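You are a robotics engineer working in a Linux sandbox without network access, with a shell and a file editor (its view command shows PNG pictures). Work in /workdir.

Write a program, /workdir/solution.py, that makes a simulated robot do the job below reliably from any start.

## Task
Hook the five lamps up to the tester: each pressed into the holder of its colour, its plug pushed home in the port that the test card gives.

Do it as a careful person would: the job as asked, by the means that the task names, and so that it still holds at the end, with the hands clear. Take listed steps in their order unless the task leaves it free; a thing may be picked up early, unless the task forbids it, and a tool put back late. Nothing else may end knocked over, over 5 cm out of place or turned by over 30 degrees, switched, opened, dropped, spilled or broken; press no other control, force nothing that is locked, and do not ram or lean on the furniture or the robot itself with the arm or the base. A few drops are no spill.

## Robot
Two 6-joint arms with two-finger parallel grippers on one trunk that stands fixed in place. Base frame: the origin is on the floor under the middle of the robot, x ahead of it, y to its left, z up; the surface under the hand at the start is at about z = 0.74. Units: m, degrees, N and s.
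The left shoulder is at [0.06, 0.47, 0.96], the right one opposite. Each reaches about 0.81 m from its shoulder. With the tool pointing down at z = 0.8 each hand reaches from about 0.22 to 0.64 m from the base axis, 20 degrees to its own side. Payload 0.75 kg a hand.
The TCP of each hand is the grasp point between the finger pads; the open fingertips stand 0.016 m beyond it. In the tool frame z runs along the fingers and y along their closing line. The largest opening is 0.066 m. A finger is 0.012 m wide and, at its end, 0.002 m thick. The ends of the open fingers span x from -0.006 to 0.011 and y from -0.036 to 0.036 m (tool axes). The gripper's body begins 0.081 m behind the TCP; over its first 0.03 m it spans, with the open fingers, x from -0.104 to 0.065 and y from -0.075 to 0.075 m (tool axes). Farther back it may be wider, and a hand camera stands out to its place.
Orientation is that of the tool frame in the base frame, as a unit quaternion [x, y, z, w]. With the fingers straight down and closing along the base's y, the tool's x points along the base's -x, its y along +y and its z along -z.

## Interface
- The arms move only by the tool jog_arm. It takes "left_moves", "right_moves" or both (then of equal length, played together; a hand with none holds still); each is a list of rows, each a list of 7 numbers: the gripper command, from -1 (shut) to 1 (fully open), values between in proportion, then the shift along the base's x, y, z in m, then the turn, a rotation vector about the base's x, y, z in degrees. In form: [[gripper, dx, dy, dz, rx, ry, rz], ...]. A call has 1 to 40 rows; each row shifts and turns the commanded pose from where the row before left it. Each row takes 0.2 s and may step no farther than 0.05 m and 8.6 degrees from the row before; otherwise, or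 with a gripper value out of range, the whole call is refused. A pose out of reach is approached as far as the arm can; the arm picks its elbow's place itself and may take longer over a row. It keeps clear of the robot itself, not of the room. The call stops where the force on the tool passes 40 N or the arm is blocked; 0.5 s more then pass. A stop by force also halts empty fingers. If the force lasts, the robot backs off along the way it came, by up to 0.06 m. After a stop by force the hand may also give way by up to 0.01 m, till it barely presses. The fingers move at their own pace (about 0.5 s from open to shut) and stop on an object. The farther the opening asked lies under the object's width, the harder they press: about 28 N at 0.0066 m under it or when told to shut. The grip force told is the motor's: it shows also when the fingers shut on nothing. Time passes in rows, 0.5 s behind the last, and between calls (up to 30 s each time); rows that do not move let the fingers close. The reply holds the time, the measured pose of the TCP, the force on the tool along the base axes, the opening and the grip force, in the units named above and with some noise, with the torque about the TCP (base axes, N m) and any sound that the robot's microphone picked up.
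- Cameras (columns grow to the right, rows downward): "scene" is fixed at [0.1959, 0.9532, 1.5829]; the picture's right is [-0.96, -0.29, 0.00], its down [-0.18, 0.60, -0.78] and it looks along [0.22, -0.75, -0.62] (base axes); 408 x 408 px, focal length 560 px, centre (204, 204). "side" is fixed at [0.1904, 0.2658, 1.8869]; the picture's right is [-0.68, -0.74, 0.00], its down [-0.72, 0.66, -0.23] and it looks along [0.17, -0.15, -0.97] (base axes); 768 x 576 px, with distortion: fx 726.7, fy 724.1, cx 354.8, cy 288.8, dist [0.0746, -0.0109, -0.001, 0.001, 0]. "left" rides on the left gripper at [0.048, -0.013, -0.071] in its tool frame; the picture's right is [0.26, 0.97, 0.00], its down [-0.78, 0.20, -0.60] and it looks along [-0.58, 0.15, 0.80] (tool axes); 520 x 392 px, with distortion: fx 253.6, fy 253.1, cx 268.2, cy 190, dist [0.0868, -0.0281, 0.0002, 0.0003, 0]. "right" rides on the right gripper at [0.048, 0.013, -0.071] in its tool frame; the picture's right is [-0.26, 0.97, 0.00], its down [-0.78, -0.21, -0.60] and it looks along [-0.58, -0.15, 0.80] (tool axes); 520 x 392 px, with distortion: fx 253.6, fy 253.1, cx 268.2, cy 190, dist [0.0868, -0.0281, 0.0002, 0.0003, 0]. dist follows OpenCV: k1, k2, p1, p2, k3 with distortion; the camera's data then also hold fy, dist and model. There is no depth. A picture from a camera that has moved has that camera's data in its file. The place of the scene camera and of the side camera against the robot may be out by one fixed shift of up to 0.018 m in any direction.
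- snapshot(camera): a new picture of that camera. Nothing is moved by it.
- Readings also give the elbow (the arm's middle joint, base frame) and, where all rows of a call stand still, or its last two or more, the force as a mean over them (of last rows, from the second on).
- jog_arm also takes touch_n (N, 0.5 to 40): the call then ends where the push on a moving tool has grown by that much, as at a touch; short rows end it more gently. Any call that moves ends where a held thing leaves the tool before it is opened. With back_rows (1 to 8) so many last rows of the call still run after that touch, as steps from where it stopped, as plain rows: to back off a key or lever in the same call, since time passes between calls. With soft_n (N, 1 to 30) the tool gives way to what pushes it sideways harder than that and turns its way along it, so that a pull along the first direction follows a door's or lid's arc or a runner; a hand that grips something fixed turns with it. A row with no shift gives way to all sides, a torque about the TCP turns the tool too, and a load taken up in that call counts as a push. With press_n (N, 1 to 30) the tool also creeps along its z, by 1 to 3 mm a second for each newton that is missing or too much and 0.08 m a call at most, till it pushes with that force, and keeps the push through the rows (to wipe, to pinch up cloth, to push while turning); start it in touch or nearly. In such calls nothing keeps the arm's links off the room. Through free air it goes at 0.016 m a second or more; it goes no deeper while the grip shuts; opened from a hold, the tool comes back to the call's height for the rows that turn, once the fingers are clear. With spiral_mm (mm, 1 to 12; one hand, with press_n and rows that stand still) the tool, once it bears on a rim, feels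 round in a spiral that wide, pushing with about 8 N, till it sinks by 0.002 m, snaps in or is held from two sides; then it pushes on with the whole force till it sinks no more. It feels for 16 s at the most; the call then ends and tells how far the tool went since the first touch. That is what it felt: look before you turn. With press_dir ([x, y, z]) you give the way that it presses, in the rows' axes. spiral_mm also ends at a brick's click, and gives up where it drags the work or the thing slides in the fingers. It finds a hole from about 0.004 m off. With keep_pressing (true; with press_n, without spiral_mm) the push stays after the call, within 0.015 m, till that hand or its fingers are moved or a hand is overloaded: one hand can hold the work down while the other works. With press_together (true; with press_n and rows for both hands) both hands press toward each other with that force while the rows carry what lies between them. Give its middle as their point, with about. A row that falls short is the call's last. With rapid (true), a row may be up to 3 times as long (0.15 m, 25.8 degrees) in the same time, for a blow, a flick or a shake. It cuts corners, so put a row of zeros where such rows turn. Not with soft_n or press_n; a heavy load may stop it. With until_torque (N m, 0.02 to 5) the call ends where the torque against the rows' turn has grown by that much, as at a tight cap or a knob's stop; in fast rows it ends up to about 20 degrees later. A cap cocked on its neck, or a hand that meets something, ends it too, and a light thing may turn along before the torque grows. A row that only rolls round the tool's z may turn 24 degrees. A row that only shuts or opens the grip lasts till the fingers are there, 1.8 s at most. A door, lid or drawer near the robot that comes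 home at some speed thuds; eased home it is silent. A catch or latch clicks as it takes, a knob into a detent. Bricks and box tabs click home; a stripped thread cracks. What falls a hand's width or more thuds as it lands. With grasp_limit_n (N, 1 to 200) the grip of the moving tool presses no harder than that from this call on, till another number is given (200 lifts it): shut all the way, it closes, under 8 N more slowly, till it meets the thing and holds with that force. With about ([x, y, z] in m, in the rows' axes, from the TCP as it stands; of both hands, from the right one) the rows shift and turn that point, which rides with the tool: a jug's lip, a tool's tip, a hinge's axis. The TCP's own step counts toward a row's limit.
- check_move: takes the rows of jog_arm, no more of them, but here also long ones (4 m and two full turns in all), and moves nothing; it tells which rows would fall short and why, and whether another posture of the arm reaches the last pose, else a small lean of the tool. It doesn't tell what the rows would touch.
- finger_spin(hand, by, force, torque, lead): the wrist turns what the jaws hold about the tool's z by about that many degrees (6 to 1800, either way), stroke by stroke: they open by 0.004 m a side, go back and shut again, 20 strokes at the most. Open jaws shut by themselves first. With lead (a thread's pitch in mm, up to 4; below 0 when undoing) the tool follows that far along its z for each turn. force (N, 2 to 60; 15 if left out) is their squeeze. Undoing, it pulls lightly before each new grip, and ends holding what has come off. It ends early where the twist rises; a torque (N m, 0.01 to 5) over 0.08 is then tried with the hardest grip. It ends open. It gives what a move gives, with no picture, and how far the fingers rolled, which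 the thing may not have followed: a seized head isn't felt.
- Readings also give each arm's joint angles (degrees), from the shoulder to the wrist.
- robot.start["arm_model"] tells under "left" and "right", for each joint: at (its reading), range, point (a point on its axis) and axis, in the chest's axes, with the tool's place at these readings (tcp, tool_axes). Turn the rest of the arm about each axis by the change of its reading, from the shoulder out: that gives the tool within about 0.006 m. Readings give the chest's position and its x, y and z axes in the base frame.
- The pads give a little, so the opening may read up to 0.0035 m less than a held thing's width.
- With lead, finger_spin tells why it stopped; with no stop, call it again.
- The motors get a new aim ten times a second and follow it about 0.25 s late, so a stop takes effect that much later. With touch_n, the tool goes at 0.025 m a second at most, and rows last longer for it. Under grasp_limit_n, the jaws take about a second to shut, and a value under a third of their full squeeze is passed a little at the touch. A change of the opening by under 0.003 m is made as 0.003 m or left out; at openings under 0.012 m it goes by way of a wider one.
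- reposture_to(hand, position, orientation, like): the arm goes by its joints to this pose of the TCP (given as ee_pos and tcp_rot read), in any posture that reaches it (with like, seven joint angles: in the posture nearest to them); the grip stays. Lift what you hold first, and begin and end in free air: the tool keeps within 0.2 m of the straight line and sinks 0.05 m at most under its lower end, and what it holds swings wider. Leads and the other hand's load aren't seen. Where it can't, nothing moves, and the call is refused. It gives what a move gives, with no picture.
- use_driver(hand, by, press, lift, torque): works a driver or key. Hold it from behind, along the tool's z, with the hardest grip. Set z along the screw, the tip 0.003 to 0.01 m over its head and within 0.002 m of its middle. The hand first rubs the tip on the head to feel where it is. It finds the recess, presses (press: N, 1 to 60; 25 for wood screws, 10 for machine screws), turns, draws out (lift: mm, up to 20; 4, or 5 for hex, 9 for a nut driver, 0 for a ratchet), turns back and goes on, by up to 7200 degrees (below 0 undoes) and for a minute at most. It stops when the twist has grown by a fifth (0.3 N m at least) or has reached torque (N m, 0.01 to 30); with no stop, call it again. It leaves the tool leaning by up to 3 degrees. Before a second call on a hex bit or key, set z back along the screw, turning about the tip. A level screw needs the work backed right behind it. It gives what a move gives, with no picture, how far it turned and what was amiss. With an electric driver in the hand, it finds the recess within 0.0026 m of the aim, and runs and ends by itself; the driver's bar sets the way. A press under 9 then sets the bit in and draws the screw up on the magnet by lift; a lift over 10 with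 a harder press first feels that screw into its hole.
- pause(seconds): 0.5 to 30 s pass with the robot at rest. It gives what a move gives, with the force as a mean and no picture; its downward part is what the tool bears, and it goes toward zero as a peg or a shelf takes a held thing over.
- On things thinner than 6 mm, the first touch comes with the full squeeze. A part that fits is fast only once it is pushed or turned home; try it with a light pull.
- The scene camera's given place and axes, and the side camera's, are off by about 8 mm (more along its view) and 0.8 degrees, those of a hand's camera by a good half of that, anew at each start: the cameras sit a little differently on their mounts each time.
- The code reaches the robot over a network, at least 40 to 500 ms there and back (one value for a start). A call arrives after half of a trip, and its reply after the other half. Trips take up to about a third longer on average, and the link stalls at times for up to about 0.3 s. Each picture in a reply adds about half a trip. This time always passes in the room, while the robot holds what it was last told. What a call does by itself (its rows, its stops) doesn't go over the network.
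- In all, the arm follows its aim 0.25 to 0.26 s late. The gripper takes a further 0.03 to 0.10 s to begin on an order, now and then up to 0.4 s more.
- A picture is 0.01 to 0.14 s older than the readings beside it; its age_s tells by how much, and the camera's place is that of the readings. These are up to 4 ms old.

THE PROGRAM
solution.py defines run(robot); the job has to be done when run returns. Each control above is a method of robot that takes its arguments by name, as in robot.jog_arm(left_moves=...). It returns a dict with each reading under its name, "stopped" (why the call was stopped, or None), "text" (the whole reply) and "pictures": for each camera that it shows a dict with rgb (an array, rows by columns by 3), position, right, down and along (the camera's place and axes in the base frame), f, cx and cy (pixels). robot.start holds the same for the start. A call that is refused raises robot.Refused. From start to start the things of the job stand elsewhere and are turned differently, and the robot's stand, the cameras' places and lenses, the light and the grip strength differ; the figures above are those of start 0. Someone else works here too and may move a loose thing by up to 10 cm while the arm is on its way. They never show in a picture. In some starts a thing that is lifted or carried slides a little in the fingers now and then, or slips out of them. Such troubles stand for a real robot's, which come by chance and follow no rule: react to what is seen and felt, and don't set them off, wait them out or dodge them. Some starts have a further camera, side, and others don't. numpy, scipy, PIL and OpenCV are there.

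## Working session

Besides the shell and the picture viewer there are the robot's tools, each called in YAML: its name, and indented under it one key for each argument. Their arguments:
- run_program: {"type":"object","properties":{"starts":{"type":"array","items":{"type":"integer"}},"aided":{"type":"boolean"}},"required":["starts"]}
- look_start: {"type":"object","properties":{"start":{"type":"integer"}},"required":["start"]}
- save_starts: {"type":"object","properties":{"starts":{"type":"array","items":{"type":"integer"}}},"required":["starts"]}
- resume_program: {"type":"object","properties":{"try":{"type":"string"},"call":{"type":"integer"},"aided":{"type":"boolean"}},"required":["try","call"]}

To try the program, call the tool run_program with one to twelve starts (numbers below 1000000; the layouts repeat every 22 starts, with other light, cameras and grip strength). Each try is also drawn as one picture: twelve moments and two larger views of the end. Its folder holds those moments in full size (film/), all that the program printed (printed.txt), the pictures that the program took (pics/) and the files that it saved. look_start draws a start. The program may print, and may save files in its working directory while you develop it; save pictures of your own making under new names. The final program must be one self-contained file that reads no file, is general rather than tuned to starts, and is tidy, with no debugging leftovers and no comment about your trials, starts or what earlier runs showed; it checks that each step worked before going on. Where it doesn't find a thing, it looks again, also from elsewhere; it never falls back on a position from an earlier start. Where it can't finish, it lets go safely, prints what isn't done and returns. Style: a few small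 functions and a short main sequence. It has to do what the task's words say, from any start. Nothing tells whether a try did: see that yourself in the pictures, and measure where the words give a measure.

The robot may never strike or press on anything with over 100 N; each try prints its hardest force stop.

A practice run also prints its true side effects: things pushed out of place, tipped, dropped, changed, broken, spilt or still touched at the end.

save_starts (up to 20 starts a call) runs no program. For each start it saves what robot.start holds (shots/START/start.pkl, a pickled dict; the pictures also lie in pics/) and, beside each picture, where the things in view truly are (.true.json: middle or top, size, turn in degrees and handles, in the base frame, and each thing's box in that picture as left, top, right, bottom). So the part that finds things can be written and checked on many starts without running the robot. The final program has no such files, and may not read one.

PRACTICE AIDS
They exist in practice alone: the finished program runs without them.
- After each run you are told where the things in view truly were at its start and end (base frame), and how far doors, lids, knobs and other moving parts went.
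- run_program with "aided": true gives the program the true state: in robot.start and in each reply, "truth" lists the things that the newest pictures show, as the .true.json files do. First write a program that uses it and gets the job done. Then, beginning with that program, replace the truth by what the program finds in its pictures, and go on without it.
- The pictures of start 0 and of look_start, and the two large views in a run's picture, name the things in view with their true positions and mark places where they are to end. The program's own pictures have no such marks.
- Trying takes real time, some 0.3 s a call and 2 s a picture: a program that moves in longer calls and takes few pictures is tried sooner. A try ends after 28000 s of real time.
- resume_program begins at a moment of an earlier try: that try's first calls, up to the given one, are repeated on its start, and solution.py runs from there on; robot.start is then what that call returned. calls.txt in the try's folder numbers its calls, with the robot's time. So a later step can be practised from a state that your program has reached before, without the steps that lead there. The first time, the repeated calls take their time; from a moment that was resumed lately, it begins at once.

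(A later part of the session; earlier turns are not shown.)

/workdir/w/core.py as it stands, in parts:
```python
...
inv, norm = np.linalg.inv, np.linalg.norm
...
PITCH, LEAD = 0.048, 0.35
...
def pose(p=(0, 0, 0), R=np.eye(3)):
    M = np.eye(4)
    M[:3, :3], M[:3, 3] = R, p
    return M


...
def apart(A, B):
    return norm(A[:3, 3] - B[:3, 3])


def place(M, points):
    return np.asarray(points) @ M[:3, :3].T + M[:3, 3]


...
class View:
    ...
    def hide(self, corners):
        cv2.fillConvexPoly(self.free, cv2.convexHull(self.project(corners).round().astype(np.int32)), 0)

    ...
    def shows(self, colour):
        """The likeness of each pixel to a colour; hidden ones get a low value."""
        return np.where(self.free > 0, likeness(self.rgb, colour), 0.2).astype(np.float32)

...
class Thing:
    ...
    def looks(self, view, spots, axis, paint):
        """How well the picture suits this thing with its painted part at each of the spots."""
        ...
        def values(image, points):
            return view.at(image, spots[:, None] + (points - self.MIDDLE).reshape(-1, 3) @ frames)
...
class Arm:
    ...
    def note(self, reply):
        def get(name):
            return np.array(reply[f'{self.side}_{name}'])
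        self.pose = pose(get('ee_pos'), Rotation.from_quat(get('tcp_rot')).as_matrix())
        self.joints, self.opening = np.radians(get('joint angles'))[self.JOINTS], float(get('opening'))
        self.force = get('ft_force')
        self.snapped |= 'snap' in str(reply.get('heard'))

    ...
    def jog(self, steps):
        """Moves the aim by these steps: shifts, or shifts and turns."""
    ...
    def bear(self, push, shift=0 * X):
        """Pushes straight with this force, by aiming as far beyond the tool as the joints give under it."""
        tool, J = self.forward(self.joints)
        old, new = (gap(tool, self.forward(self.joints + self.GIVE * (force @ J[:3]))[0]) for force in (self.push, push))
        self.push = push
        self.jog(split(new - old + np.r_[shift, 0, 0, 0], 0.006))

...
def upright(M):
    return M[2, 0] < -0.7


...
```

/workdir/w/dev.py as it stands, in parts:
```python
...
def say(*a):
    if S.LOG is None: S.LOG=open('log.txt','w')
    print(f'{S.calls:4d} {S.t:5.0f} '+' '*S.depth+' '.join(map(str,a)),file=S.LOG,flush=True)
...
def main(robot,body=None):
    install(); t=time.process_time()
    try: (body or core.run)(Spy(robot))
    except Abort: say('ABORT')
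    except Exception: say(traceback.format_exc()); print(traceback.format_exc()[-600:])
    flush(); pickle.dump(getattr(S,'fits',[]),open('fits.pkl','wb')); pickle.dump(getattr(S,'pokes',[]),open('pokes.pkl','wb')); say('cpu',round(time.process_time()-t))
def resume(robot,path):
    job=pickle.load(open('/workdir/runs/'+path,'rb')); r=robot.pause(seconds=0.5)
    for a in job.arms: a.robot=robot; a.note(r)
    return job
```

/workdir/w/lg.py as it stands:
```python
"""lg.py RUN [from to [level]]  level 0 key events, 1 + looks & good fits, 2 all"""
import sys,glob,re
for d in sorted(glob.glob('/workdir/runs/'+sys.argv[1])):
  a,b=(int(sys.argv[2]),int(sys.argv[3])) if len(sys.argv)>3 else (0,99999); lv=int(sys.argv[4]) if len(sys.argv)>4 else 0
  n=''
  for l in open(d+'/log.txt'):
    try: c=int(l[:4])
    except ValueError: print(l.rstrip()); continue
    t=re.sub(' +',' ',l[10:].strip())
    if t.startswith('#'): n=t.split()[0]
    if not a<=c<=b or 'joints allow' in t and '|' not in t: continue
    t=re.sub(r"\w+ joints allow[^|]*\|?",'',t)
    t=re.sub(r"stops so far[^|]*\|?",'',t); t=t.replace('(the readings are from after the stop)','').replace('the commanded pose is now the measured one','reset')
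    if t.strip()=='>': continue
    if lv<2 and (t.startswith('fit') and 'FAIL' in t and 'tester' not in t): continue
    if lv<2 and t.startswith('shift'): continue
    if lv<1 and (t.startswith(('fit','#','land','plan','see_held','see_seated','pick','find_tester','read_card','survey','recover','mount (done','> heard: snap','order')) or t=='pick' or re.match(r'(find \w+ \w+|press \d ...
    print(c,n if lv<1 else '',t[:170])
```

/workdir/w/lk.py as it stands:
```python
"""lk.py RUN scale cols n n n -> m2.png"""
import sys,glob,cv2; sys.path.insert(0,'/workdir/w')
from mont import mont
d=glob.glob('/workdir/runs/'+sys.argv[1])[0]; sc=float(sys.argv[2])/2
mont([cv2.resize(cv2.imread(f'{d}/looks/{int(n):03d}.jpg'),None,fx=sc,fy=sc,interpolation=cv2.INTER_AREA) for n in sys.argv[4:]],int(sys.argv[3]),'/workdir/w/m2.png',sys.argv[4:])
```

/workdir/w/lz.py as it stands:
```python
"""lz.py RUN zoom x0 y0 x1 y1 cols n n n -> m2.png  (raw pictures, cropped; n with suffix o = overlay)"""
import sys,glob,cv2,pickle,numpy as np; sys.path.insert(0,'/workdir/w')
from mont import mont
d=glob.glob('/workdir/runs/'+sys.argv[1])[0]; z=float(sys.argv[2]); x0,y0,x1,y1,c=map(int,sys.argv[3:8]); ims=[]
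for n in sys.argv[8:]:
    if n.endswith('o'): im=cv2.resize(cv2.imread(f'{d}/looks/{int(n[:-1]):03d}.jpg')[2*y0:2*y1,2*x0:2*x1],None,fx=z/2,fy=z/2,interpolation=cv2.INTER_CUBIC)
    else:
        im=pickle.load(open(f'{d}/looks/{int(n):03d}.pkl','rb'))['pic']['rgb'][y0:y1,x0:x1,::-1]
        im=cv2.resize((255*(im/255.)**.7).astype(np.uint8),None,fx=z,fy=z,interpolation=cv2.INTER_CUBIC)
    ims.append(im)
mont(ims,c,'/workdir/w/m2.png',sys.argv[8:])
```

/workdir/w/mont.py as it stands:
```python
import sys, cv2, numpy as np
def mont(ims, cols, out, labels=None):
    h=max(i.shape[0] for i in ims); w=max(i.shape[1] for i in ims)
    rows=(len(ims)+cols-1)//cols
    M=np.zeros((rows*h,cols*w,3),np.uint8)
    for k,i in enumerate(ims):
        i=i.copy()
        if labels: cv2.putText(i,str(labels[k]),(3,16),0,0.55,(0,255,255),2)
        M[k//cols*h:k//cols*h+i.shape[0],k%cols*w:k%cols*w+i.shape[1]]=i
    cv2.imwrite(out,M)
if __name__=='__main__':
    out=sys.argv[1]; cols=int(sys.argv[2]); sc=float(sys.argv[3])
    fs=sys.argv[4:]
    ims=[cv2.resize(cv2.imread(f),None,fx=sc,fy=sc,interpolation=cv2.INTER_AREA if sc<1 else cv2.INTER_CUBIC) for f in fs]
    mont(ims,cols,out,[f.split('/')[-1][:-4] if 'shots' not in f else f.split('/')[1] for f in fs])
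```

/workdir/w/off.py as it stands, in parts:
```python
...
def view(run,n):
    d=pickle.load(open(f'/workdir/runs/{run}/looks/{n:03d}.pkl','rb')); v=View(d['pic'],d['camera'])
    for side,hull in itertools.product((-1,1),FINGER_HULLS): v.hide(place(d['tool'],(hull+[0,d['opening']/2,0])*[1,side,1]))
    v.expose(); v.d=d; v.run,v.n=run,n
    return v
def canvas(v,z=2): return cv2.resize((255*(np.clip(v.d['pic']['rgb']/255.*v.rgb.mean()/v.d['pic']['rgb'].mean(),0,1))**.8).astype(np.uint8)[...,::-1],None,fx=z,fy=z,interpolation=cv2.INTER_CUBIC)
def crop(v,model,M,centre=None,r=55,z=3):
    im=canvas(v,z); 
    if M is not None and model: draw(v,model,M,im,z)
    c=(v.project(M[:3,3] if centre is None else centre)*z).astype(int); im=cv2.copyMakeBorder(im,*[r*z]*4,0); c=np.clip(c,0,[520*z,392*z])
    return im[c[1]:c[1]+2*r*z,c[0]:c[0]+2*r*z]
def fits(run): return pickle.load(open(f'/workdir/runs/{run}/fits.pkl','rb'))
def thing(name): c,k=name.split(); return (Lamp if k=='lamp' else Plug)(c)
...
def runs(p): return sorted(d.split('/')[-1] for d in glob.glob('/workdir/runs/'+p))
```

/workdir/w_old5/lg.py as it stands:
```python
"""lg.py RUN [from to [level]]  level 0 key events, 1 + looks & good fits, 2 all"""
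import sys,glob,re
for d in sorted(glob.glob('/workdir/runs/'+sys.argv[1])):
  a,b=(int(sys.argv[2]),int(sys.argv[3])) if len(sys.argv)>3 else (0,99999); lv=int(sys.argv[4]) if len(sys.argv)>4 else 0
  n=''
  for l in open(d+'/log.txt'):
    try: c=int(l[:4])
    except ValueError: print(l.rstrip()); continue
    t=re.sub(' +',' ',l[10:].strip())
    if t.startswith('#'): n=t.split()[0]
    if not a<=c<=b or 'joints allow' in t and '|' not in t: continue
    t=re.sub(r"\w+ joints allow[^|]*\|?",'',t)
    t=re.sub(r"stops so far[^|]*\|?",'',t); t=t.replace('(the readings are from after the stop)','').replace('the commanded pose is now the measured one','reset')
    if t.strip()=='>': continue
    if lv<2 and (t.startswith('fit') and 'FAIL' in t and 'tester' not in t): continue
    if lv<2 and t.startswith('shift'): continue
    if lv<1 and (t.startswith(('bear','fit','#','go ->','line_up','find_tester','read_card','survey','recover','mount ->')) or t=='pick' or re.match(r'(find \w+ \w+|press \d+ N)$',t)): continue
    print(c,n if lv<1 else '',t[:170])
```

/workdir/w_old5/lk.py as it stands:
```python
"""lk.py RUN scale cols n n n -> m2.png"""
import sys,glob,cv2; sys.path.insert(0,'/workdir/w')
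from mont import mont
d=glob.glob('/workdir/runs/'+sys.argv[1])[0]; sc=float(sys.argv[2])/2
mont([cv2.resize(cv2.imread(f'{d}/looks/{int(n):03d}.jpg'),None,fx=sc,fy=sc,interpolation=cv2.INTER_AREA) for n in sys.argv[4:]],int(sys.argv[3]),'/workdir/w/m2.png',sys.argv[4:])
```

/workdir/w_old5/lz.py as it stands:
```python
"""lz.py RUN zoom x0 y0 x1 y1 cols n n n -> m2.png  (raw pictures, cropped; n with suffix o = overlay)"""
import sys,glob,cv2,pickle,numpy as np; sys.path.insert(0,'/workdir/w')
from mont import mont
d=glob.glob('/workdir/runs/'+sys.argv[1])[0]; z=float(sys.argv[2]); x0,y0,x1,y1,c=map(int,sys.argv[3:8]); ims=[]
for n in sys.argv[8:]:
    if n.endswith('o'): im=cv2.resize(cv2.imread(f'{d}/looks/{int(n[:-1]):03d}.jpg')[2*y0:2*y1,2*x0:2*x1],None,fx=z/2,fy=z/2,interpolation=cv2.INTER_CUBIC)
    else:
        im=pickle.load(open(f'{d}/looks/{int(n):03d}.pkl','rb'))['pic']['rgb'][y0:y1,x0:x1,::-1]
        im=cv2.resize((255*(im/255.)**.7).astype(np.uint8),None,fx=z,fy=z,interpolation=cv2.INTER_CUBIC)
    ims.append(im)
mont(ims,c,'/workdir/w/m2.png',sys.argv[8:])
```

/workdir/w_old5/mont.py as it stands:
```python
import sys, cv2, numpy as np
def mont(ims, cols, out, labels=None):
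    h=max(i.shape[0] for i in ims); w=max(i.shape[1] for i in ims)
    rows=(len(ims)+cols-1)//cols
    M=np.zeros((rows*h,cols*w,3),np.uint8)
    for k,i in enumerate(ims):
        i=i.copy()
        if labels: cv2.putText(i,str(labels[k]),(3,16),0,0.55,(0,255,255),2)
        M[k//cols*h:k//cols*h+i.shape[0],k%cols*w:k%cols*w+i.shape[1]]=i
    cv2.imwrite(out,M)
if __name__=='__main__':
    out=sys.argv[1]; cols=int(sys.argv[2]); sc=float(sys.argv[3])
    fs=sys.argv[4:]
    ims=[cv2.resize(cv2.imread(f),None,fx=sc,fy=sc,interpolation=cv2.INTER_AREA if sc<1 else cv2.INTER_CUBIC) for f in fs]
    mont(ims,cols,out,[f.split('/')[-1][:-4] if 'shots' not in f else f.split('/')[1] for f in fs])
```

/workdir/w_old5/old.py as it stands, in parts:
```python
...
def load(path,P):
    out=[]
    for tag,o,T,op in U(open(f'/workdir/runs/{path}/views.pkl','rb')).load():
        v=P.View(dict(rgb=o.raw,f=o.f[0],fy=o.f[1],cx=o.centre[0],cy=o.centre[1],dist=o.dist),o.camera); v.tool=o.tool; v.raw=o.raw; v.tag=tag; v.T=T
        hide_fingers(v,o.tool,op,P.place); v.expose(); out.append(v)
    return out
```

```bash
cd /workdir/w; python3 lg.py '028_start10' 77 249 0 | cut -c1-210 | head -60
```

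```text
77 #20 mount =========== white plug
80 #21 find -> (273,29,740 h-179 e1) true [0.267, 0.029, 0.746] tilt 90
83 #22 approach -> right cost 1.33 angle 180 rolls -180,-180 goal (-140,0,-49 h0 e0)
90 #23 set_down
99 #24 approach -> right cost 0.41 angle 30 rolls 0,-10 goal (-56,-96,-29 h0 e0)
116 #28 hold_down left y -96
121 #29 > stopped in row 19 (left hand): the force on the tool passed its limit at 40 N ; reset
121 #29 brace [ -0. -0. -22.] F [ 6.4 -11.2 -1.4] at [-43. 49. 8.] [55. 59. 52. 6. 25. 71.]
121 #29 !! SETBACK the left arm was stopped
128 #29 brace [0. 0. 0.] F [ 1.1 -0.3 -5.9] at [-45. 53. 21.] [55. 58. 52. 5. 28. 71.]
130 #29 push FAIL 17.0N (-1.7 0.6 0.5) (7.4 1.6 -0.4) 8 8 9 14 (20.3 -0.3 0.2) q25,122 slip -1,-0 F [-13. -9. -2. 7. -11. -1.]
142 #32 push FAIL 4.5N (-2.1 1.0 0.1) (0.3 2.7 -1.5) q28,122 slip -1,2 F [-16. -4. 9. 1. 1. 4.]
152 #34 push FAIL 4.5N (-1.4 -0.9 0.9) (-0.3 0.7 -0.5) q27,123 slip -1,1 F [-19. -11. 11. 1. 1. 3.]
163 #37 hold_down left y -96
168 #38 > stopped in row 19 (left hand): the force on the tool passed its limit at 42 N ; reset
168 #38 brace [ -0. -0. -22.] F [ 5.9 -8.9 -1. ] at [-43. 49. 8.] [55. 60. 51. 5. 25. 72.]
168 #38 !! SETBACK the left arm was stopped
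176 #38 brace [0. 0. 0.] F [ 1.9 -0.7 -6.3] at [-45. 53. 20.] [55. 58. 51. 4. 28. 73.]
178 #38 push FAIL 19.5N (-1.9 2.2 -0.4) (5.3 2.3 -0.2) 5 5 6 8 11 (19.0 0.1 2.4) q26,124 slip -1,1 F [-10. -6. -2. 5. -10. 0.]
188 #40 push FAIL 4.5N (-1.7 1.3 -0.5) (-1.1 2.1 -3.0) q28,124 slip -2,3 F [-21. -9. 15. 1. 3. 4.]
198 #42 push FAIL 4.5N (-2.2 -0.1 1.4) (0.8 0.8 -0.6) q27,125 slip -1,1 F [-19. -5. 11. 0. 1. 4.]
199 #42 PRINT the white plug did not go into its socket; trying again
201 #42 set_down
209 #43 find -> (367,-232,740 h-10 e-5) true [0.369, -0.231, 0.751] tilt 76
211 #44 approach -> right cost 0.90 angle 25 rolls 0,-10 goal (-56,-96,-29 h0 e0)
222 #47 PRINT the tester does not show from near by; trying again
223 #47 set_down
230 #48 find -> (352,-222,739 h-16 e-4) true [0.358, -0.222, 0.746] tilt 90
232 #49 approach -> right cost 0.94 angle 25 rolls 0,-10 goal (-56,-96,-29 h0 e0)
238 #50 !! SETBACK the fingers did not get round the white plug
238 #50 PRINT the fingers did not get round the white plug; trying again
240 #51 find -> (360,-219,740 h-17 e-3) true [0.359, -0.221, 0.746] tilt 90 rel [-146. -47. -22.]
242 #52 approach -> right cost 0.90 angle 25 rolls 0,-10 goal (-56,-96,-29 h0 e0)
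248 #53 !! SETBACK the fingers did not get round the white plug
248 #53 PRINT the fingers did not get round the white plug; trying again
249 #53 > stopped in row 2 (right hand): the force on the tool passed its limit at 54 N ; reset
249 #53 !! SETBACK the right arm was stopped
249 #53 PRINT the right arm was stopped; trying again
249 #53 ABORT
249 #53 cpu 176
```

```bash
cd /workdir/w; cat > t41.py <<'E'
from off import *
R=pickle.load(open('cands.pkl','rb')); vs={}
for r in R:
    k=(r['run'],r['n'])
    if k not in vs: vs[k]=view(*k)
    v=vs[k]; th=thing(r['name']); M=r['M']; mid=place(M,[-.012 if 'lamp' in r['name'] else -.0135,0,0])
    r['err']=1 if r['true'] is None else norm(mid-r['true'])
    r['ok']=r['err']<.03 and upright(M)==(r['tilt']<30)
    r['kind']='plug' if 'plug' in r['name'] else 'up' if upright(M) else 'lying'
    r['again']=th.looks(v,place(M,th.MIDDLE)[None],M[:3,0],v.shows(th.colour))[0]
    r['dist']=apart(v.camera,M)
pickle.dump(R,open('cands2.pkl','wb'))
for kind in ('up','lying','plug'):
  for white in (0,1):
    S=[r for r in R if r['kind']==kind and ('white' in r['name'])==white]
    best={}
    for r in S:
        if r['ok']:
            k=(r['run'],r['n'],r['name'])
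            if k not in best or r['share']>best[k]['share']: best[k]=r
    T=list(best.values()); F=[r for r in S if r['err']>.045]
    q=lambda L,f:np.percentile([r[f] for r in L],[2,10,25,50]).round(2) if L else None
    Q=lambda L,f:np.percentile([r[f] for r in L],[50,90,99,100]).round(2) if L else None
    print(kind,'white' if white else 'col','true',len(T),'share',q(T,'share'),'again',q(T,'again'),'| false',len(F),Q(F,'share'),Q(F,'again'))
E
python3 t41.py
```

```text
up col true 120 share [0.8  0.88 0.9  0.92] again [0.03 0.39 0.62 0.81] | false 99 [0.39 0.55 0.69 0.71] [0.2  0.97 1.   1.  ]
up white true 44 share [0.79 0.82 0.86 0.89] again [0.14 0.24 0.43 0.66] | false 83 [0.42 0.62 0.92 0.94] [0.1  0.42 0.59 0.61]
lying col true 30 share [0.53 0.67 0.76 0.82] again [0.   0.08 0.2  0.43] | false 397 [0.42 0.58 0.71 0.74] [0.16 0.53 1.   1.  ]
lying white true 1 share [0.85 0.85 0.85 0.85] again [0.31 0.31 0.31 0.31] | false 400 [0.41 0.6  0.77 0.92] [0.18 0.48 0.7  0.87]
plug col true 156 share [0.41 0.58 0.72 0.81] again [0.   0.19 0.44 0.91] | false 344 [0.42 0.57 0.65 0.72] [0.11 0.34 0.71 0.86]
plug white true 46 share [0.41 0.65 0.74 0.79] again [0.08 0.29 0.53 0.89] | false 445 [0.44 0.68 0.89 0.93] [0.24 0.55 0.67 0.97]
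```

```bash
cd /workdir/w; cat > t42.py <<'E'
from off import *
R=pickle.load(open('cands2.pkl','rb'))
def show(L,path):
    ims=[];lab=[]
    for r in L:
        v=view(r['run'],r['n']); th=thing(r['name'])
        ims.append(crop(v,th.model,r['M'],place(r['M'],th.MIDDLE*.6),45,2)); lab.append(f"{r['name'][:2]}{r['name'][-4]} {r['share']:.2f} {r['again']:.2f} {r['err']*1000:.0f}")
    mont(ims,8,path,lab)
def uniq(L):
    out=[]
    for r in L:
        if all(not(o['name']==r['name'] and o['run']==r['run'] and apart(o['M'],r['M'])<.02) for o in out): out.append(r)
    return out
F=uniq(sorted([r for r in R if r['err']>.045 and r['again']>.15],key=lambda r:-r['share']))[:24]
best={}
for r in R:
    k=(r['run'],r['n'],r['name'])
    if r['ok'] and (k not in best or r['share']>best[k]['share']): best[k]=r
T=sorted([r for r in best.values() if r['dist']<.3],key=lambda r:r['share'])[:16]
show(F+T,'m2.png')
E
python3 t42.py
```

```text
(no output)
```

View /workdir/w/m2.png

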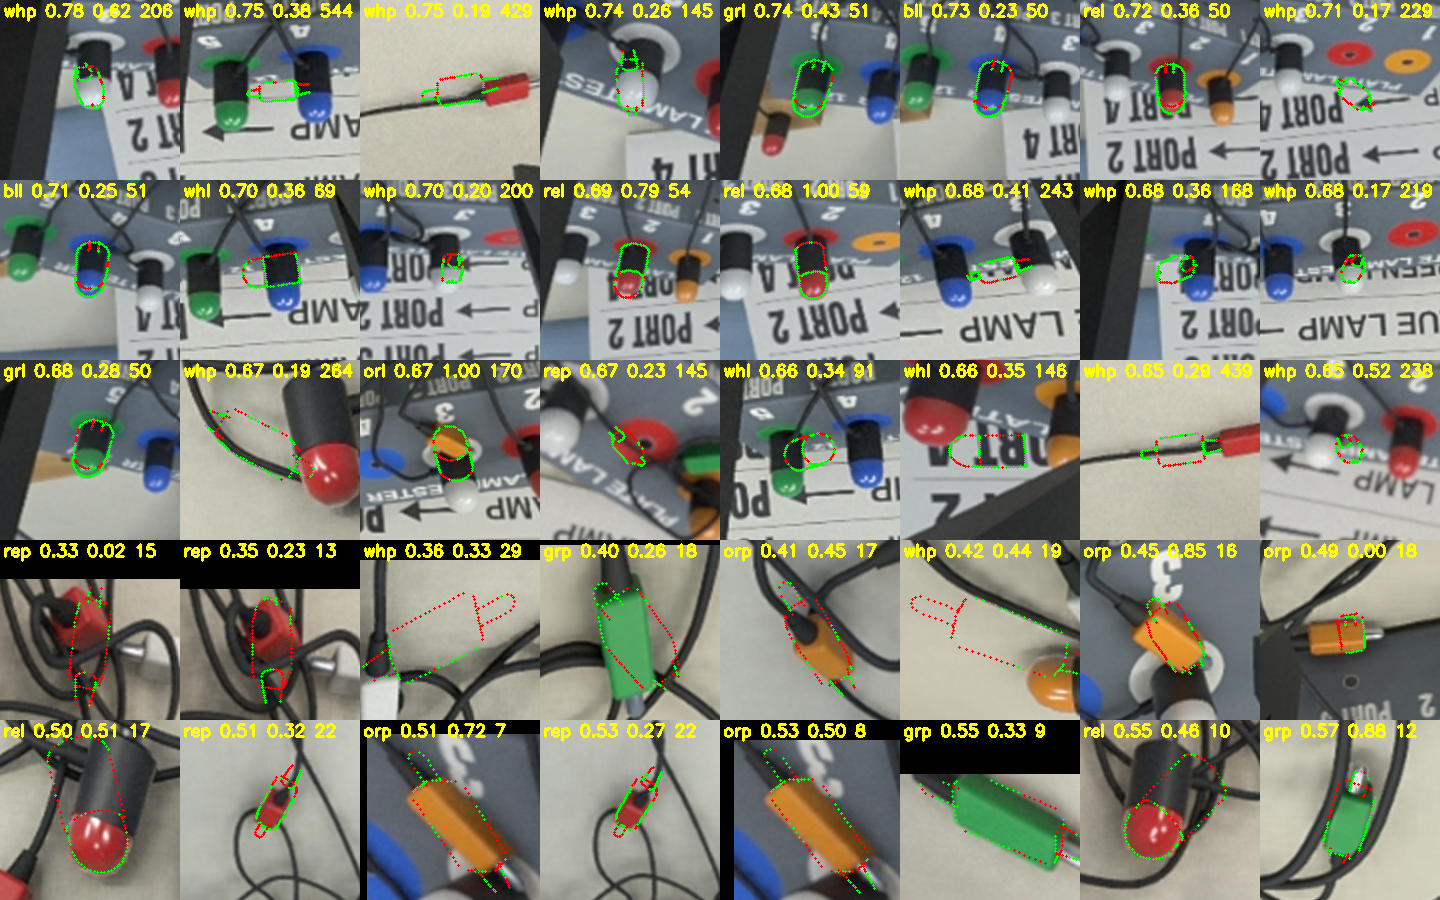

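```bash
cd /workdir/w; python3 lg.py '028_start10' 104 199 1 | grep -E "fit|push|look" | cut -c1-120 | sed 's/ look right//' | head -48; python3 lz.py '028_start10' 2.2 150 110 360 270 3 27 31 32 36 40 47
```

```text
107  #26 [ 393. -239. 907.] [ 49. 10. 115. -40. 51. 84.]
107  fit tester 0.84 (485,-175,791 h-12 e-3) d[-1.5 0.6 -15.3 0.6 5.8 -0.8]
107  fit white plug 0.86 (411,-244,894 h-12 e2) d[-0.9 -0.3 3.3 -0.1 -0.4 -0.8]
111  #27 [ 376. -247. 774.] [ 48. 26. 122. -51. 34. 101.]
111  fit tester 0.60 (489,-188,795 h-12 e-2) d[6.3 -12.2 6.1 0.3 -0.8 -0.2]
111  fit white plug 0.78 (393,-252,759 h-12 e-3) d[-0.1 -0.0 0.0 -0.2 0.1 0.1]
113  #28 [ 378. -259. 779.] [ 47. 24. 123. -52. 33. 100.]
113  fit tester 0.42 (491,-189,797 h-12 e-2) d[2.2 -0.0 1.2 0.1 -0.1 0.0]
113  fit white plug 0.80 (395,-264,764 h-12 e-3) d[0.2 -0.0 -0.1 0.1 -0.1 0.1]
118  #29 look left [410. -81. 927.] [60. 46. 49. -9. 57. 18.]
118  fit tester 0.92 (492,-167,797 h-8 e2) d[-2.9 21.7 -1.6 -1.5 -4.4 4.2]
130  push FAIL 17.0N (-1.7 0.6 0.5) (7.4 1.6 -0.4) 8 8 9 14 (20.3 -0.3 0.2) q25,122 slip -1,-0 F [-13. -9. -2. 7. -11. -
134  #30 [ 389. -247. 774.] [ 48. 27. 122. -63. 33. 109.]
134  fit tester 0.45 (497,-167,798 h-8 e2) d[4.7 1.2 1.3 1.5 0.4 -0.4]
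134  fit white plug 0.76 (407,-251,760 h-8 e0) d[-0.4 0.1 -0.4 -0.1 1.8 0.2]
136  #31 [ 394. -244. 774.] [ 48. 27. 122. -66. 33. 113.]
136  fit tester 0.50 (498,-170,797 h-8 e1) d[1.2 -3.2 -1.2 0.2 0.5 0.2]
136  fit white plug 0.76 (412,-248,761 h-8 e2) d[-0.1 0.1 0.1 -0.0 0.0 0.1]
138  #32 [ 394. -249. 773.] [ 48. 27. 123. -67. 33. 114.]
138  fit tester 0.52 (499,-172,797 h-8 e2) d[1.0 -1.7 0.6 -0.1 -0.7 -0.1]
138  fit white plug 0.74 (412,-253,759 h-8 e2) d[-0.0 0.1 -0.0 0.1 0.1 0.1]
142  push FAIL 4.5N (-2.1 1.0 0.1) (0.3 2.7 -1.5) q28,122 slip -1,2 F [-16. -4. 9. 1. 1. 4.]
146  #33 [ 395. -250. 773.] [ 48. 27. 123. -68. 33. 113.]
146  fit tester 0.52 (499,-175,796 h-8 e2) d[1.2 -3.5 -0.6 0.1 0.1 0.3]
146  fit white plug 0.78 (414,-254,760 h-8 e2) d[-0.0 -0.1 0.1 -0.0 -0.2 -0.2]
148  #34 [ 397. -254. 770.] [ 47. 28. 123. -69. 32. 114.]
148  fit tester 0.42 (499,-178,797 h-8 e1) d[0.4 -2.7 0.3 0.0 0.4 0.1]
148  fit white plug 0.74 (416,-258,757 h-8 e2) d[0.1 -0.0 -0.0 -0.1 -0.0 0.0]
152  push FAIL 4.5N (-1.4 -0.9 0.9) (-0.3 0.7 -0.5) q27,123 slip -1,1 F [-19. -11. 11. 1. 1. 3.]
156  #35 [ 398. -257. 772.] [ 46. 27. 124. -70. 32. 114.]
156  fit tester 0.51 (498,-185,796 h-8 e1) d[-0.2 -7.4 0.5 0.1 0.2 -0.1]
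156  fit white plug 0.78 (416,-261,759 h-8 e2) d[0.1 -0.0 0.1 -0.1 -0.3 -0.0]
158  #36 [ 395. -265. 773.] [ 46. 26. 126. -71. 31. 116.]
158  fit tester 0.64 (497,-192,796 h-8 e-0) d[-0.2 -7.0 0.6 -0.3 1.7 -0.2]
158  fit white plug 0.74 (413,-269,759 h-8 e2) d[-0.0 0.0 -0.0 -0.0 0.1 0.0]
160  #37 [ 393. -271. 776.] [ 44. 25. 126. -66. 30. 109.]
160  fit tester 0.55 (498,-192,797 h-8 e0) d[0.8 0.2 0.8 0.2 -0.7 -0.0]
160  fit white plug 0.78 (411,-275,762 h-8 e-0) d[-0.1 0.0 0.1 -0.1 0.0 -0.0]
165  #38 look left [413. -89. 920.] [ 60. 50. 42. -10. 60. 18.]
165  fit tester 0.90 (498,-168,797 h-4 e2) d[-3.0 24.0 -1.8 -1.9 -2.0 3.8]
178  push FAIL 19.5N (-1.9 2.2 -0.4) (5.3 2.3 -0.2) 5 5 6 8 11 (19.0 0.1 2.4) q26,124 slip -1,1 F [-10. -6. -2. 5. -10. 
182  #39 [ 402. -253. 774.] [ 47. 27. 124. -72. 31. 112.]
182  fit tester 0.46 (505,-173,797 h-4 e3) d[7.0 -4.7 -0.2 2.1 -0.2 0.2]
182  fit white plug 0.80 (420,-256,761 h-4 e1) d[-0.2 -0.0 -0.7 0.2 1.8 -0.1]
184  #40 [ 407. -259. 770.] [ 45. 27. 125. -81. 30. 121.]
184  fit tester 0.47 (507,-174,797 h-4 e3) d[2.0 -0.7 -0.1 -0.2 0.1 0.2]
184  fit white plug 0.78 (425,-262,757 h-4 e2) d[-0.1 -0.0 -0.0 0.1 0.2 -0.0]
188  push FAIL 4.5N (-1.7 1.3 -0.5) (-1.1 2.1 -3.0) q28,124 slip -2,3 F [-21. -9. 15. 1. 3. 4.]
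```

View /workdir/w/m2.png

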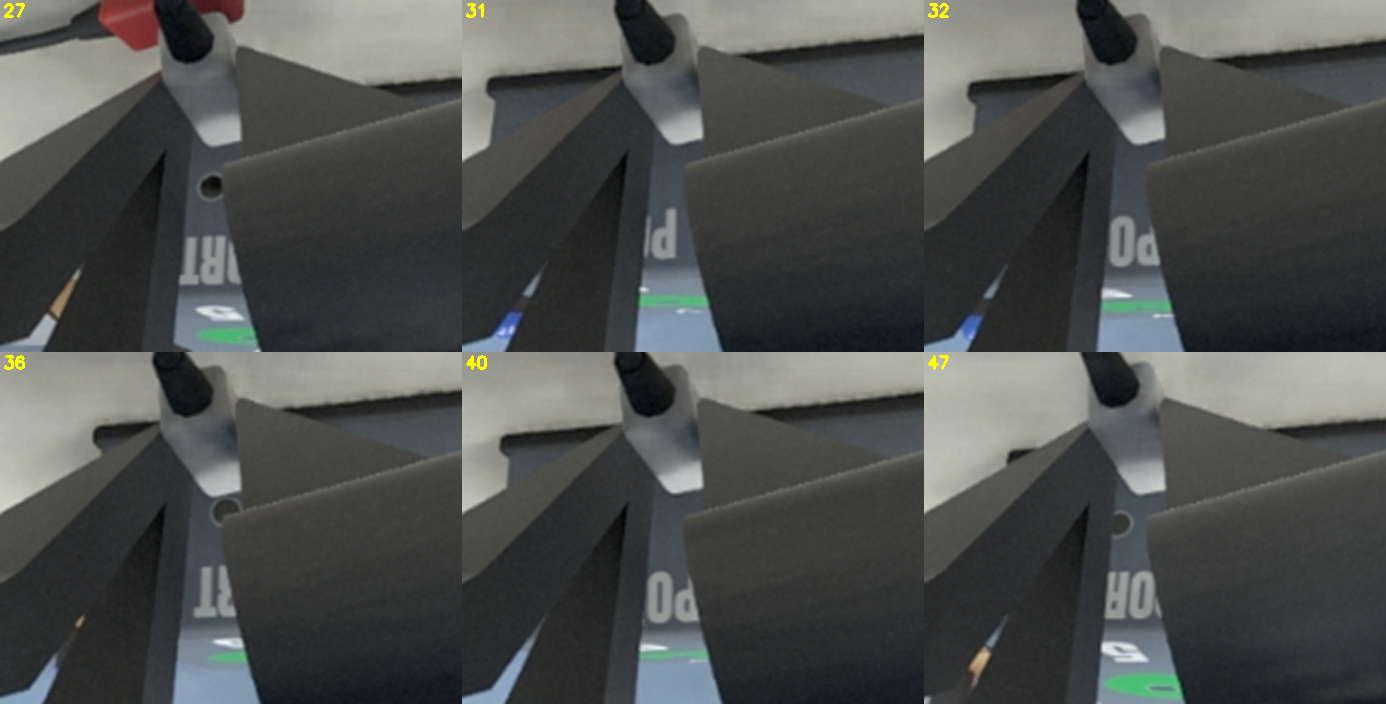

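```bash
cd /workdir/w; python3 lk.py '028_start10' 1.25 2 26 27 28 29
```

```text
(no output)
```

View /workdir/w/m2.png

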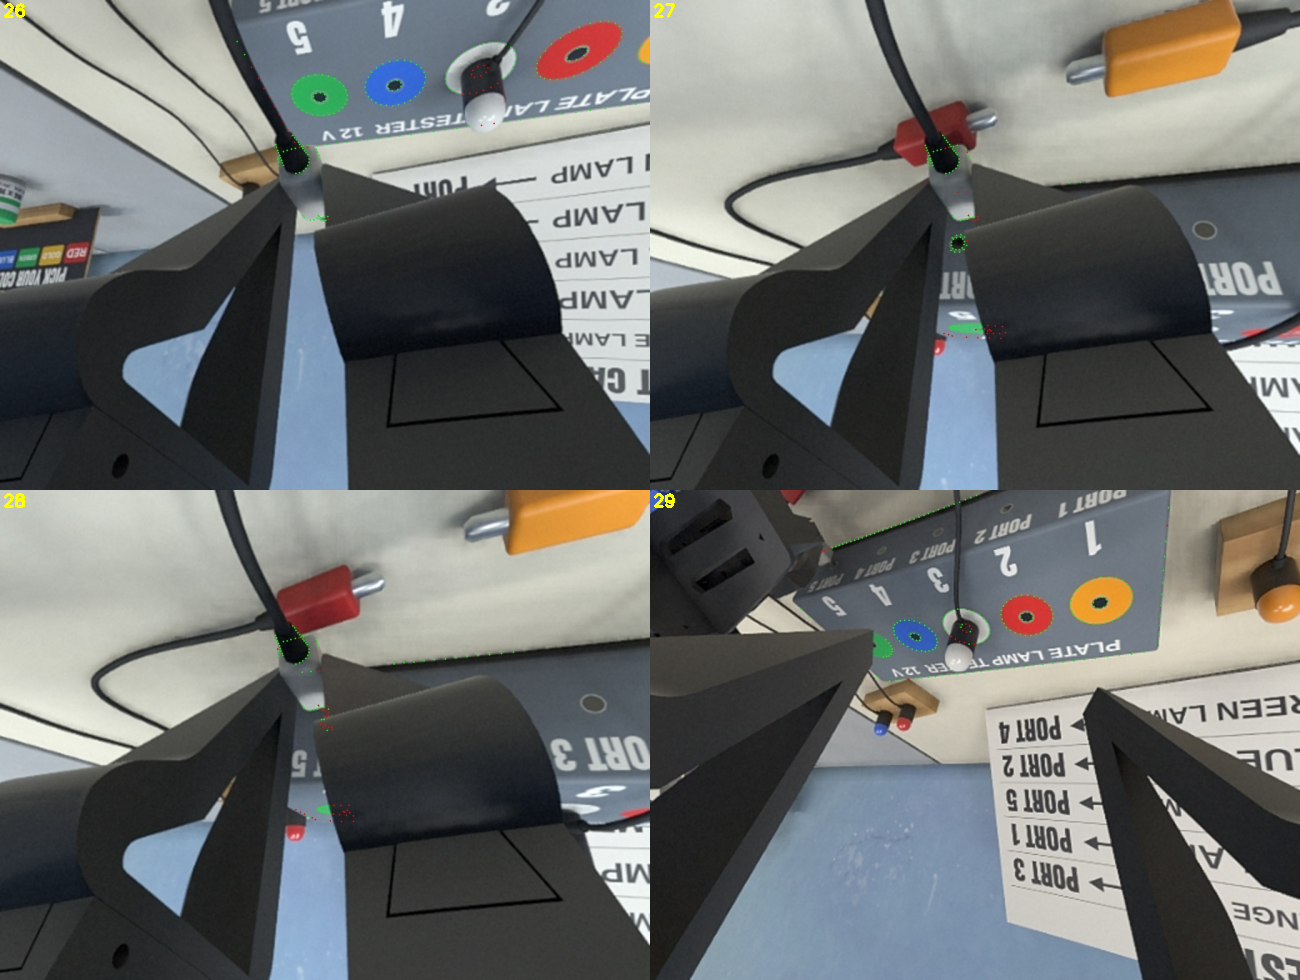

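```bash
cd /workdir/w; cat > t43.py <<'E'
from off import *
import sys
H=[np.array([[0.0095, -0.001, 0.017], [-0.003, -0.001, 0.017], [-0.03, 0.006, -0.06], [0.0095, 0.003, 0.017], [0.0185, 0.023, -0.03], [0, 0.023, -0.06]]),
   np.array([[0.017, 0.0, -0.027], [0.017, 0.047, -0.027], [0.008, 0.047, -0.024], [-0.005,0.05,-0.028], [-0.03, 0.006, -0.06], [-0.03, 0.05, -0.05], [0.017,0.047,-0.06],[0.017,0,-0.06]])]
L=[]
for run in runs('027*'):
    last=None
    for n,nm,g,s,M,sh in fits(run):
        if nm=='tester' and s[0]==3:
            d=pickle.load(open(f'/workdir/runs/{run}/looks/{n:03d}.pkl','rb'))
            if d['opening']<.014 and M is not None:
                k=int(round(2-place(inv(M),d['tool'][:3,3])[1]/PITCH))+1; L.append((d['side'],k,run,n,sh,M))
seen={}
for l in L: seen.setdefault(l[:2],[]).append(l)
print({k:(len(v),np.round(np.median([x[4] for x in v]),2)) for k,v in seen.items()})
ims=[];lab=[]
for k,v_ in sorted(seen.items())[:6]:
    _,_,run,n,sh,M=v_[0]; v=view(run,n); im=canvas(v,1)
    im[cv2.Canny((v.free*255).astype(np.uint8),50,100)>0]=(0,255,255)
    v.free[:]=1
    for side,hull in itertools.product((-1,1),H): v.hide(place(v.d['tool'],(hull+[0,v.d['opening']/2,0])*[1,side,1]))
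    im[cv2.Canny((v.free*255).astype(np.uint8),50,100)>0]=(255,0,255)
    ims.append(im); lab.append(f'{k[0]} {k[1]}')
mont(ims,3,'m2.png',lab)
E
python3 t43.py
```

```text
{('right', 5): (17, np.float64(0.55)), ('right', 4): (14, np.float64(0.68)), ('right', 2): (148, np.float64(0.64)), ('right', 1): (3, np.float64(0.62)), ('left', 3): (7, np.float64(0.48)), ('left', 4): (77, np.float64(0.73)), ('left', 1): (7, np.float64(0.65)), ('left', 2): (2, np.float64(0.78))}
```

View /workdir/w/m2.png

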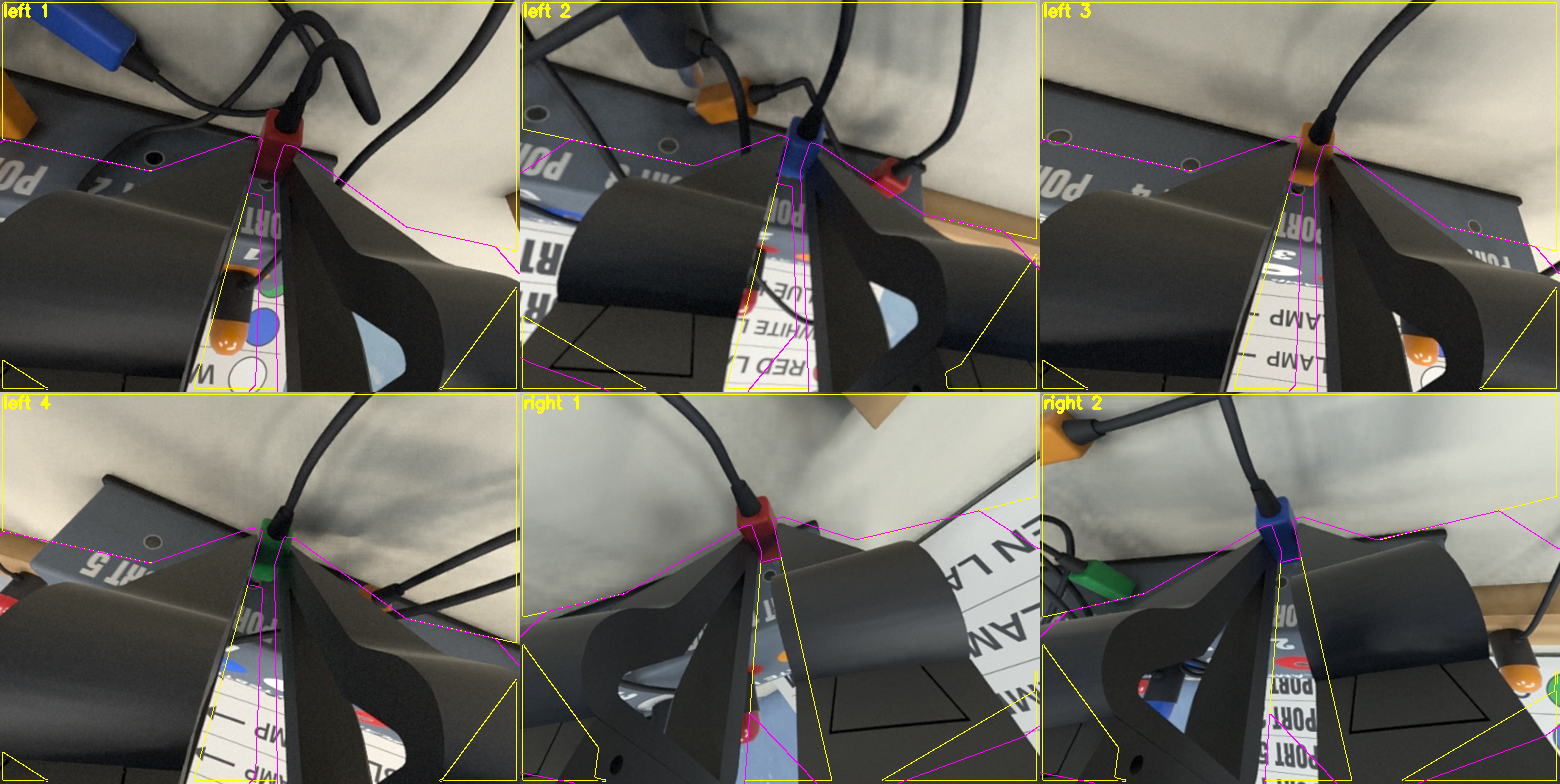

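```bash
cd /workdir; sed -n '119,122p' runs/028_start10/calls.txt | cut -c1-100; cat > solution.py <<'E'
import sys; sys.path.insert(0,'/workdir/w')
import dev
from core import *
def body(robot):
    job=dev.resume(robot,'028_start10/state_77.pkl'); L,R=job.arms; L.grip=R.grip=-1.0; L.push=R.push=0*X
    p0=L.pose[:3,3].copy(); say=dev.say
    def show(tag):
        r=dev.S.last; L.note(r); say(tag,'F',L.force,'dp',((L.pose[:3,3]-p0)*1000).round(1),np.degrees(L.joints).round(1),'RF',r['right_ft_force'])
    show('start')
    try:
        L.bear(-1e-6*Z,-0.012*Z); show('touch')
        for f in (4,8,12,16): L.bear(-f*Z); show(f)
        R.jog([np.zeros(6)]*2); show('other moved')
        L.bear(0*Z,0.012*Z); show('free')
    except Setback: show('stop')
    for f in (10,20,25):
        r=robot.jog_arm(left_moves=[[-1,0,0,0,0,0,0]]*12,press_n=f,press_dir=[0,0,-1],keep_pressing=True); show(f'press {f}')
    R.jog([np.zeros(6)]*2); show('other moved')
    R.jog([0.001*X]*2); show('other moved')
    L.jog([0.01*Z]*3); show('lifted')
def run(robot): dev.main(robot,body)
E
```

```text
119 313.7 s jog_arm
120 315.7 s jog_arm
121 320.2 s jog_arm
122 321.1 s jog_arm
```

resume_program:
  try: "028_start10"
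  call: 120
  aided: true

```text
start 10: the program ran to its end; ended at 341 s after 14 calls; force stops 0; side effects: tester is still touched; lamp white plug is still touched; picture: runs/029_start10/film.png
truly, at the start (base frame, m): orange lamp lead middle [0.411, -0.034, 0.747]; orange plate lamp middle [0.543, 0.016, 0.774], turned -91.0 degrees; orange lamp plug middle [0.369, -0.182, 0.746], turned -92.0 degrees; red lamp lead middle [0.468, -0.357, 0.747]; red plate lamp middle [0.623, -0.36, 0.774], turned -82.0 degrees; red lamp plug middle [0.38, -0.248, 0.746], turned -89.0 degrees; white lamp lead middle [0.378, 0.121, 0.747]; white plate lamp middle [0.545, 0.126, 0.774], turned -91.0 degrees; white lamp plug middle [0.263, 0.04, 0.746], turned 61.0 degrees; blue lamp lead middle [0.466, -0.43, 0.747]; blue plate lamp middle [0.631, -0.414, 0.774], turned -82.0 degrees; blue lamp plug middle [0.341, -0.364, 0.746], turned 131.0 degrees; green lamp lead middle [0.39, 0.048, 0.747]; green plate lamp middle [0.544, 0.071, 0.774], turned -91.0 degrees; green lamp plug middle [0.316, -0.071, 0.746], turned -83.0 degrees; lamp rack middle [0.544, 0.071, 0.751], turned -91.0 degrees
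truly, at the end (base frame, m): orange lamp lead middle [0.411, -0.034, 0.747]; orange plate lamp middle [0.543, 0.017, 0.774], turned -90.0 degrees; orange lamp plug middle [0.369, -0.182, 0.746], turned -89.0 degrees; red lamp lead middle [0.468, -0.357, 0.747]; red plate lamp middle [0.623, -0.36, 0.774], turned -82.0 degrees; red lamp plug middle [0.38, -0.248, 0.746], turned -89.0 degrees; white lamp lead middle [0.374, -0.177, 0.767]; white plate lamp middle [0.49, -0.167, 0.807], turned -113.0 degrees; white lamp plug middle [0.407, -0.255, 0.767], turned -113.0 degrees; blue lamp lead middle [0.466, -0.43, 0.747]; blue plate lamp middle [0.631, -0.414, 0.774], turned -82.0 degrees; blue lamp plug middle [0.341, -0.364, 0.746], turned 131.0 degrees; green lamp lead middle [0.39, 0.049, 0.747]; green plate lamp middle [0.543, 0.072, 0.774], turned -90.0 degrees; green lamp plug middle [0.316, -0.071, 0.746], turned -68.0 degrees; lamp tester middle [0.49, -0.167, 0.768], turned -96.0 degrees
truly, parts that move: brown kit mailer right front ear turns from 90 (shut) to 0 (open) degrees: -0 at the start, -0 to -0 on the way, -0 at the end
```

```bash
cd /workdir; cut -c1-260 runs/029_start10/log.txt | sed 's/  */ /g'; python3 - <<'E'
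import pickle,numpy as np
s=pickle.load(open('/workdir/shots/19/start.pkl','rb')); print(s['arm_model']['left']['range'])
E
```

```text
 1 317 start F [-0.4 -2.2 3.7] dp [0. 0. 0.] [55.1 58.8 50.9 5.4 25.9 71.2] RF [-7.1, -1.3, 1.5]
 2 318 touch F [-4.2 3.2 5. ] dp [ -0.6 1. -14. ] [55.1 60. 51.2 5.7 24.6 70.9] RF [-5.5, -1.3, 1.4]
 3 320 4 F [ 5.1 -6.1 7. ] dp [ -1.1 0.6 -15.8] [55.1 60.1 51.4 6.1 24.2 70.7] RF [-5.3, -0.1, 1.2]
 4 321 8 F [-2.4 2.5 13.1] dp [ -1.2 0.7 -15.9] [55.1 60.1 51.6 6.4 23.8 70.5] RF [-5.5, -0.7, 2.6]
 5 322 12 F [ 4.6 -7.2 17.3] dp [ -1.3 0.7 -15.9] [55.1 60. 52. 6.6 23.4 70.5] RF [-5.7, -1.9, 2.9]
 6 323 16 F [-0.8 -0.8 21.1] dp [ -1.3 0.8 -15.9] [55.1 59.9 52. 6.6 23.3 70.6] RF [-6.2, -0.7, 2.0]
 7 324 other moved F [-0.7 -0.8 22.8] dp [ -1.3 0.8 -15.9] [55.1 59.9 52. 6.6 23.3 70.5] RF [-5.8, -0.5, 1.5]
 8 328 free F [-0.9 -0.8 -2.6] dp [ -3.1 4.3 -15.6] [55. 59.5 52. 6.4 25.3 70.6] RF [-5.6, 0.1, 2.7]
 9 331 press 10 F [-8.3 9.4 11.1] dp [ 2.5 -2.5 -15.9] [55. 60.7 51.2 7. 22. 69.8] RF [-6.2, -1.1, 1.7]
 10 334 press 20 F [-8.2 10.1 21. ] dp [ 8.4 -10.8 -16.6] [55. 62.5 49.3 7.9 19. 69.2] RF [-5.2, -1.3, 0.3]
 11 337 press 25 F [-12.2 14.7 28.8] dp [ 12.7 -16.5 -16.9] [55. 63.9 47.6 8.5 17.5 68.6] RF [-4.5, -1.4, 0.7]
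 12 338 other moved F [-14.7 18.6 29.5] dp [ 12.7 -16.6 -16.9] [55. 63.9 47.5 8.5 17.4 68.6] RF [-5.1, -1.5, 1.4]
 13 339 other moved F [-15.8 18.7 30.6] dp [ 12.7 -16.6 -17. ] [55. 63.9 47.5 8.5 17.4 68.6] RF [-10.3, -5.3, 2.1]
 14 341 lifted F [ 8.1 -10.2 10.4] dp [ 9.6 -11.6 -16.4] [55. 62.8 48.7 7.9 19.3 68.9] RF [-10.4, -4.5, 2.4]
 14 341 cpu 0
[[-175.0, 175.0], [-104.0, 70.0], [0.0, 0.0], [2.0, 178.0], [-175.0, 175.0], [-105.0, 126.0], [-175.0, 175.0]]
```

```bash
cd /workdir/w; printf 'import sys; sys.path.insert(0,'"'"'/workdir/w'"'"')\nimport dev\ndef run(robot): dev.main(robot)\n' > ../solution.py; python3 lg.py '028_start10' 230 249 1 | grep -vE "PRINT|find" | cut -c1-130; python3 lk.py '028_start10' 0.9 3 49 50 53
```

```text
230  #48 look right [ 263. -208. 936.] [ 57. -4. 119. -9. 59. 62.]
230  fit tester 0.92 (490,-181,785 h-3 e-3) d[-10.9 -11.8 -12.3 -1.3 0.9 -0.0]
230  fit white plug 0.84 (352,-222,739 h-16 e-4) d[0.0 -3.1 -6.8 1.0 4.4 -4.2]
230  fit white plug 0.53 (524,-310,790 h62 e-6) d[-2.1 5.0 -11.0 -0.9 5.9 25.5]
230  plan -> right cost 0.84 angle 30 rolls 0,-10 goal (-56,-96,-29 h0 e0)
232  #49 look right [ 295. -207. 844.] [ 62. 11. 126. -38. 42. 106.]
232  fit tester 0.87 (496,-195,784 h-4 e-2) d[6.9 -13.4 0.3 -0.3 -0.7 -1.1]
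232  fit white plug 0.81 (358,-234,738 h-18 e-4) d[2.7 2.9 -7.9 -6.3 3.3 6.1]
232  fit white plug 0.55 (469,-297,802 h30 e-3) d[-5.3 0.4 0.7 -0.7 3.4 5.8]
232  approach -> right cost 0.94 angle 25 rolls 0,-10 goal (-56,-96,-29 h0 e0)
233  land -> off [4.5 0.2 0.3 0.3 -0.1 -0.4]
234  #50 look right [ 326. -220. 786.] [ 55. 24. 120. -35. 42. 99.]
234  fit white plug 0.88 (361,-232,742 h-18 e-3) d[2.9 2.5 4.8 3.2 -0.2 0.2]
238  land -> off [-1.3 0.8 -4.8 -0.3 0.2 0.1]
238  !! SETBACK the fingers did not get round the white plug
238  recover
240  #51 look right [ 293. -233. 920.] [ 50. -2. 121. -9. 56. 55.]
240  fit tester 0.91 (496,-180,789 h-3 e-3) d[-1.7 15.4 4.6 0.6 0.1 0.9]
240  fit white plug 0.87 (360,-219,740 h-17 e-3) d[-0.6 -2.7 -5.9 1.7 2.9 -4.6]
240  fit white plug 0.56 (541,-265,802 h-167 e2) d[0.5 -0.0 1.2 -1.2 -2.0 0.6]
240  plan -> right cost 0.82 angle 30 rolls 0,-10 goal (-56,-96,-29 h0 e0)
242  #52 look right [ 303. -208. 845.] [ 61. 11. 126. -41. 42. 109.]
242  fit tester 0.90 (496,-194,784 h-4 e-2) d[1.3 -14.6 -4.0 -0.4 -0.2 -0.7]
242  fit white plug 0.69 (357,-232,740 h-18 e-4) d[4.2 3.2 -6.4 -5.6 4.1 6.1]
242  fit white plug 0.57 (472,-296,801 h31 e-4) d[-5.6 0.8 0.4 -0.6 3.7 6.9]
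242  approach -> right cost 0.90 angle 25 rolls 0,-10 goal (-56,-96,-29 h0 e0)
243  land -> off [4.1 -1.3 1.9 0.3 -0.1 -0.5]
244  #53 look right [ 326. -218. 787.] [ 55. 23. 119. -33. 41. 97.]
244  fit white plug 0.81 (362,-232,742 h-18 e-3) d[4.4 1.7 3.3 2.4 -0.9 -0.3]
248  land -> off [1.2 3.0 3.9 -0.5 0.5 0.2]
248  !! SETBACK the fingers did not get round the white plug
248  recover
249  > stopped in row 2 (right hand): the force on the tool passed its limit at 54 N ; reset
249  !! SETBACK the right arm was stopped
249  recover
249  ABORT
249  cpu 176
```

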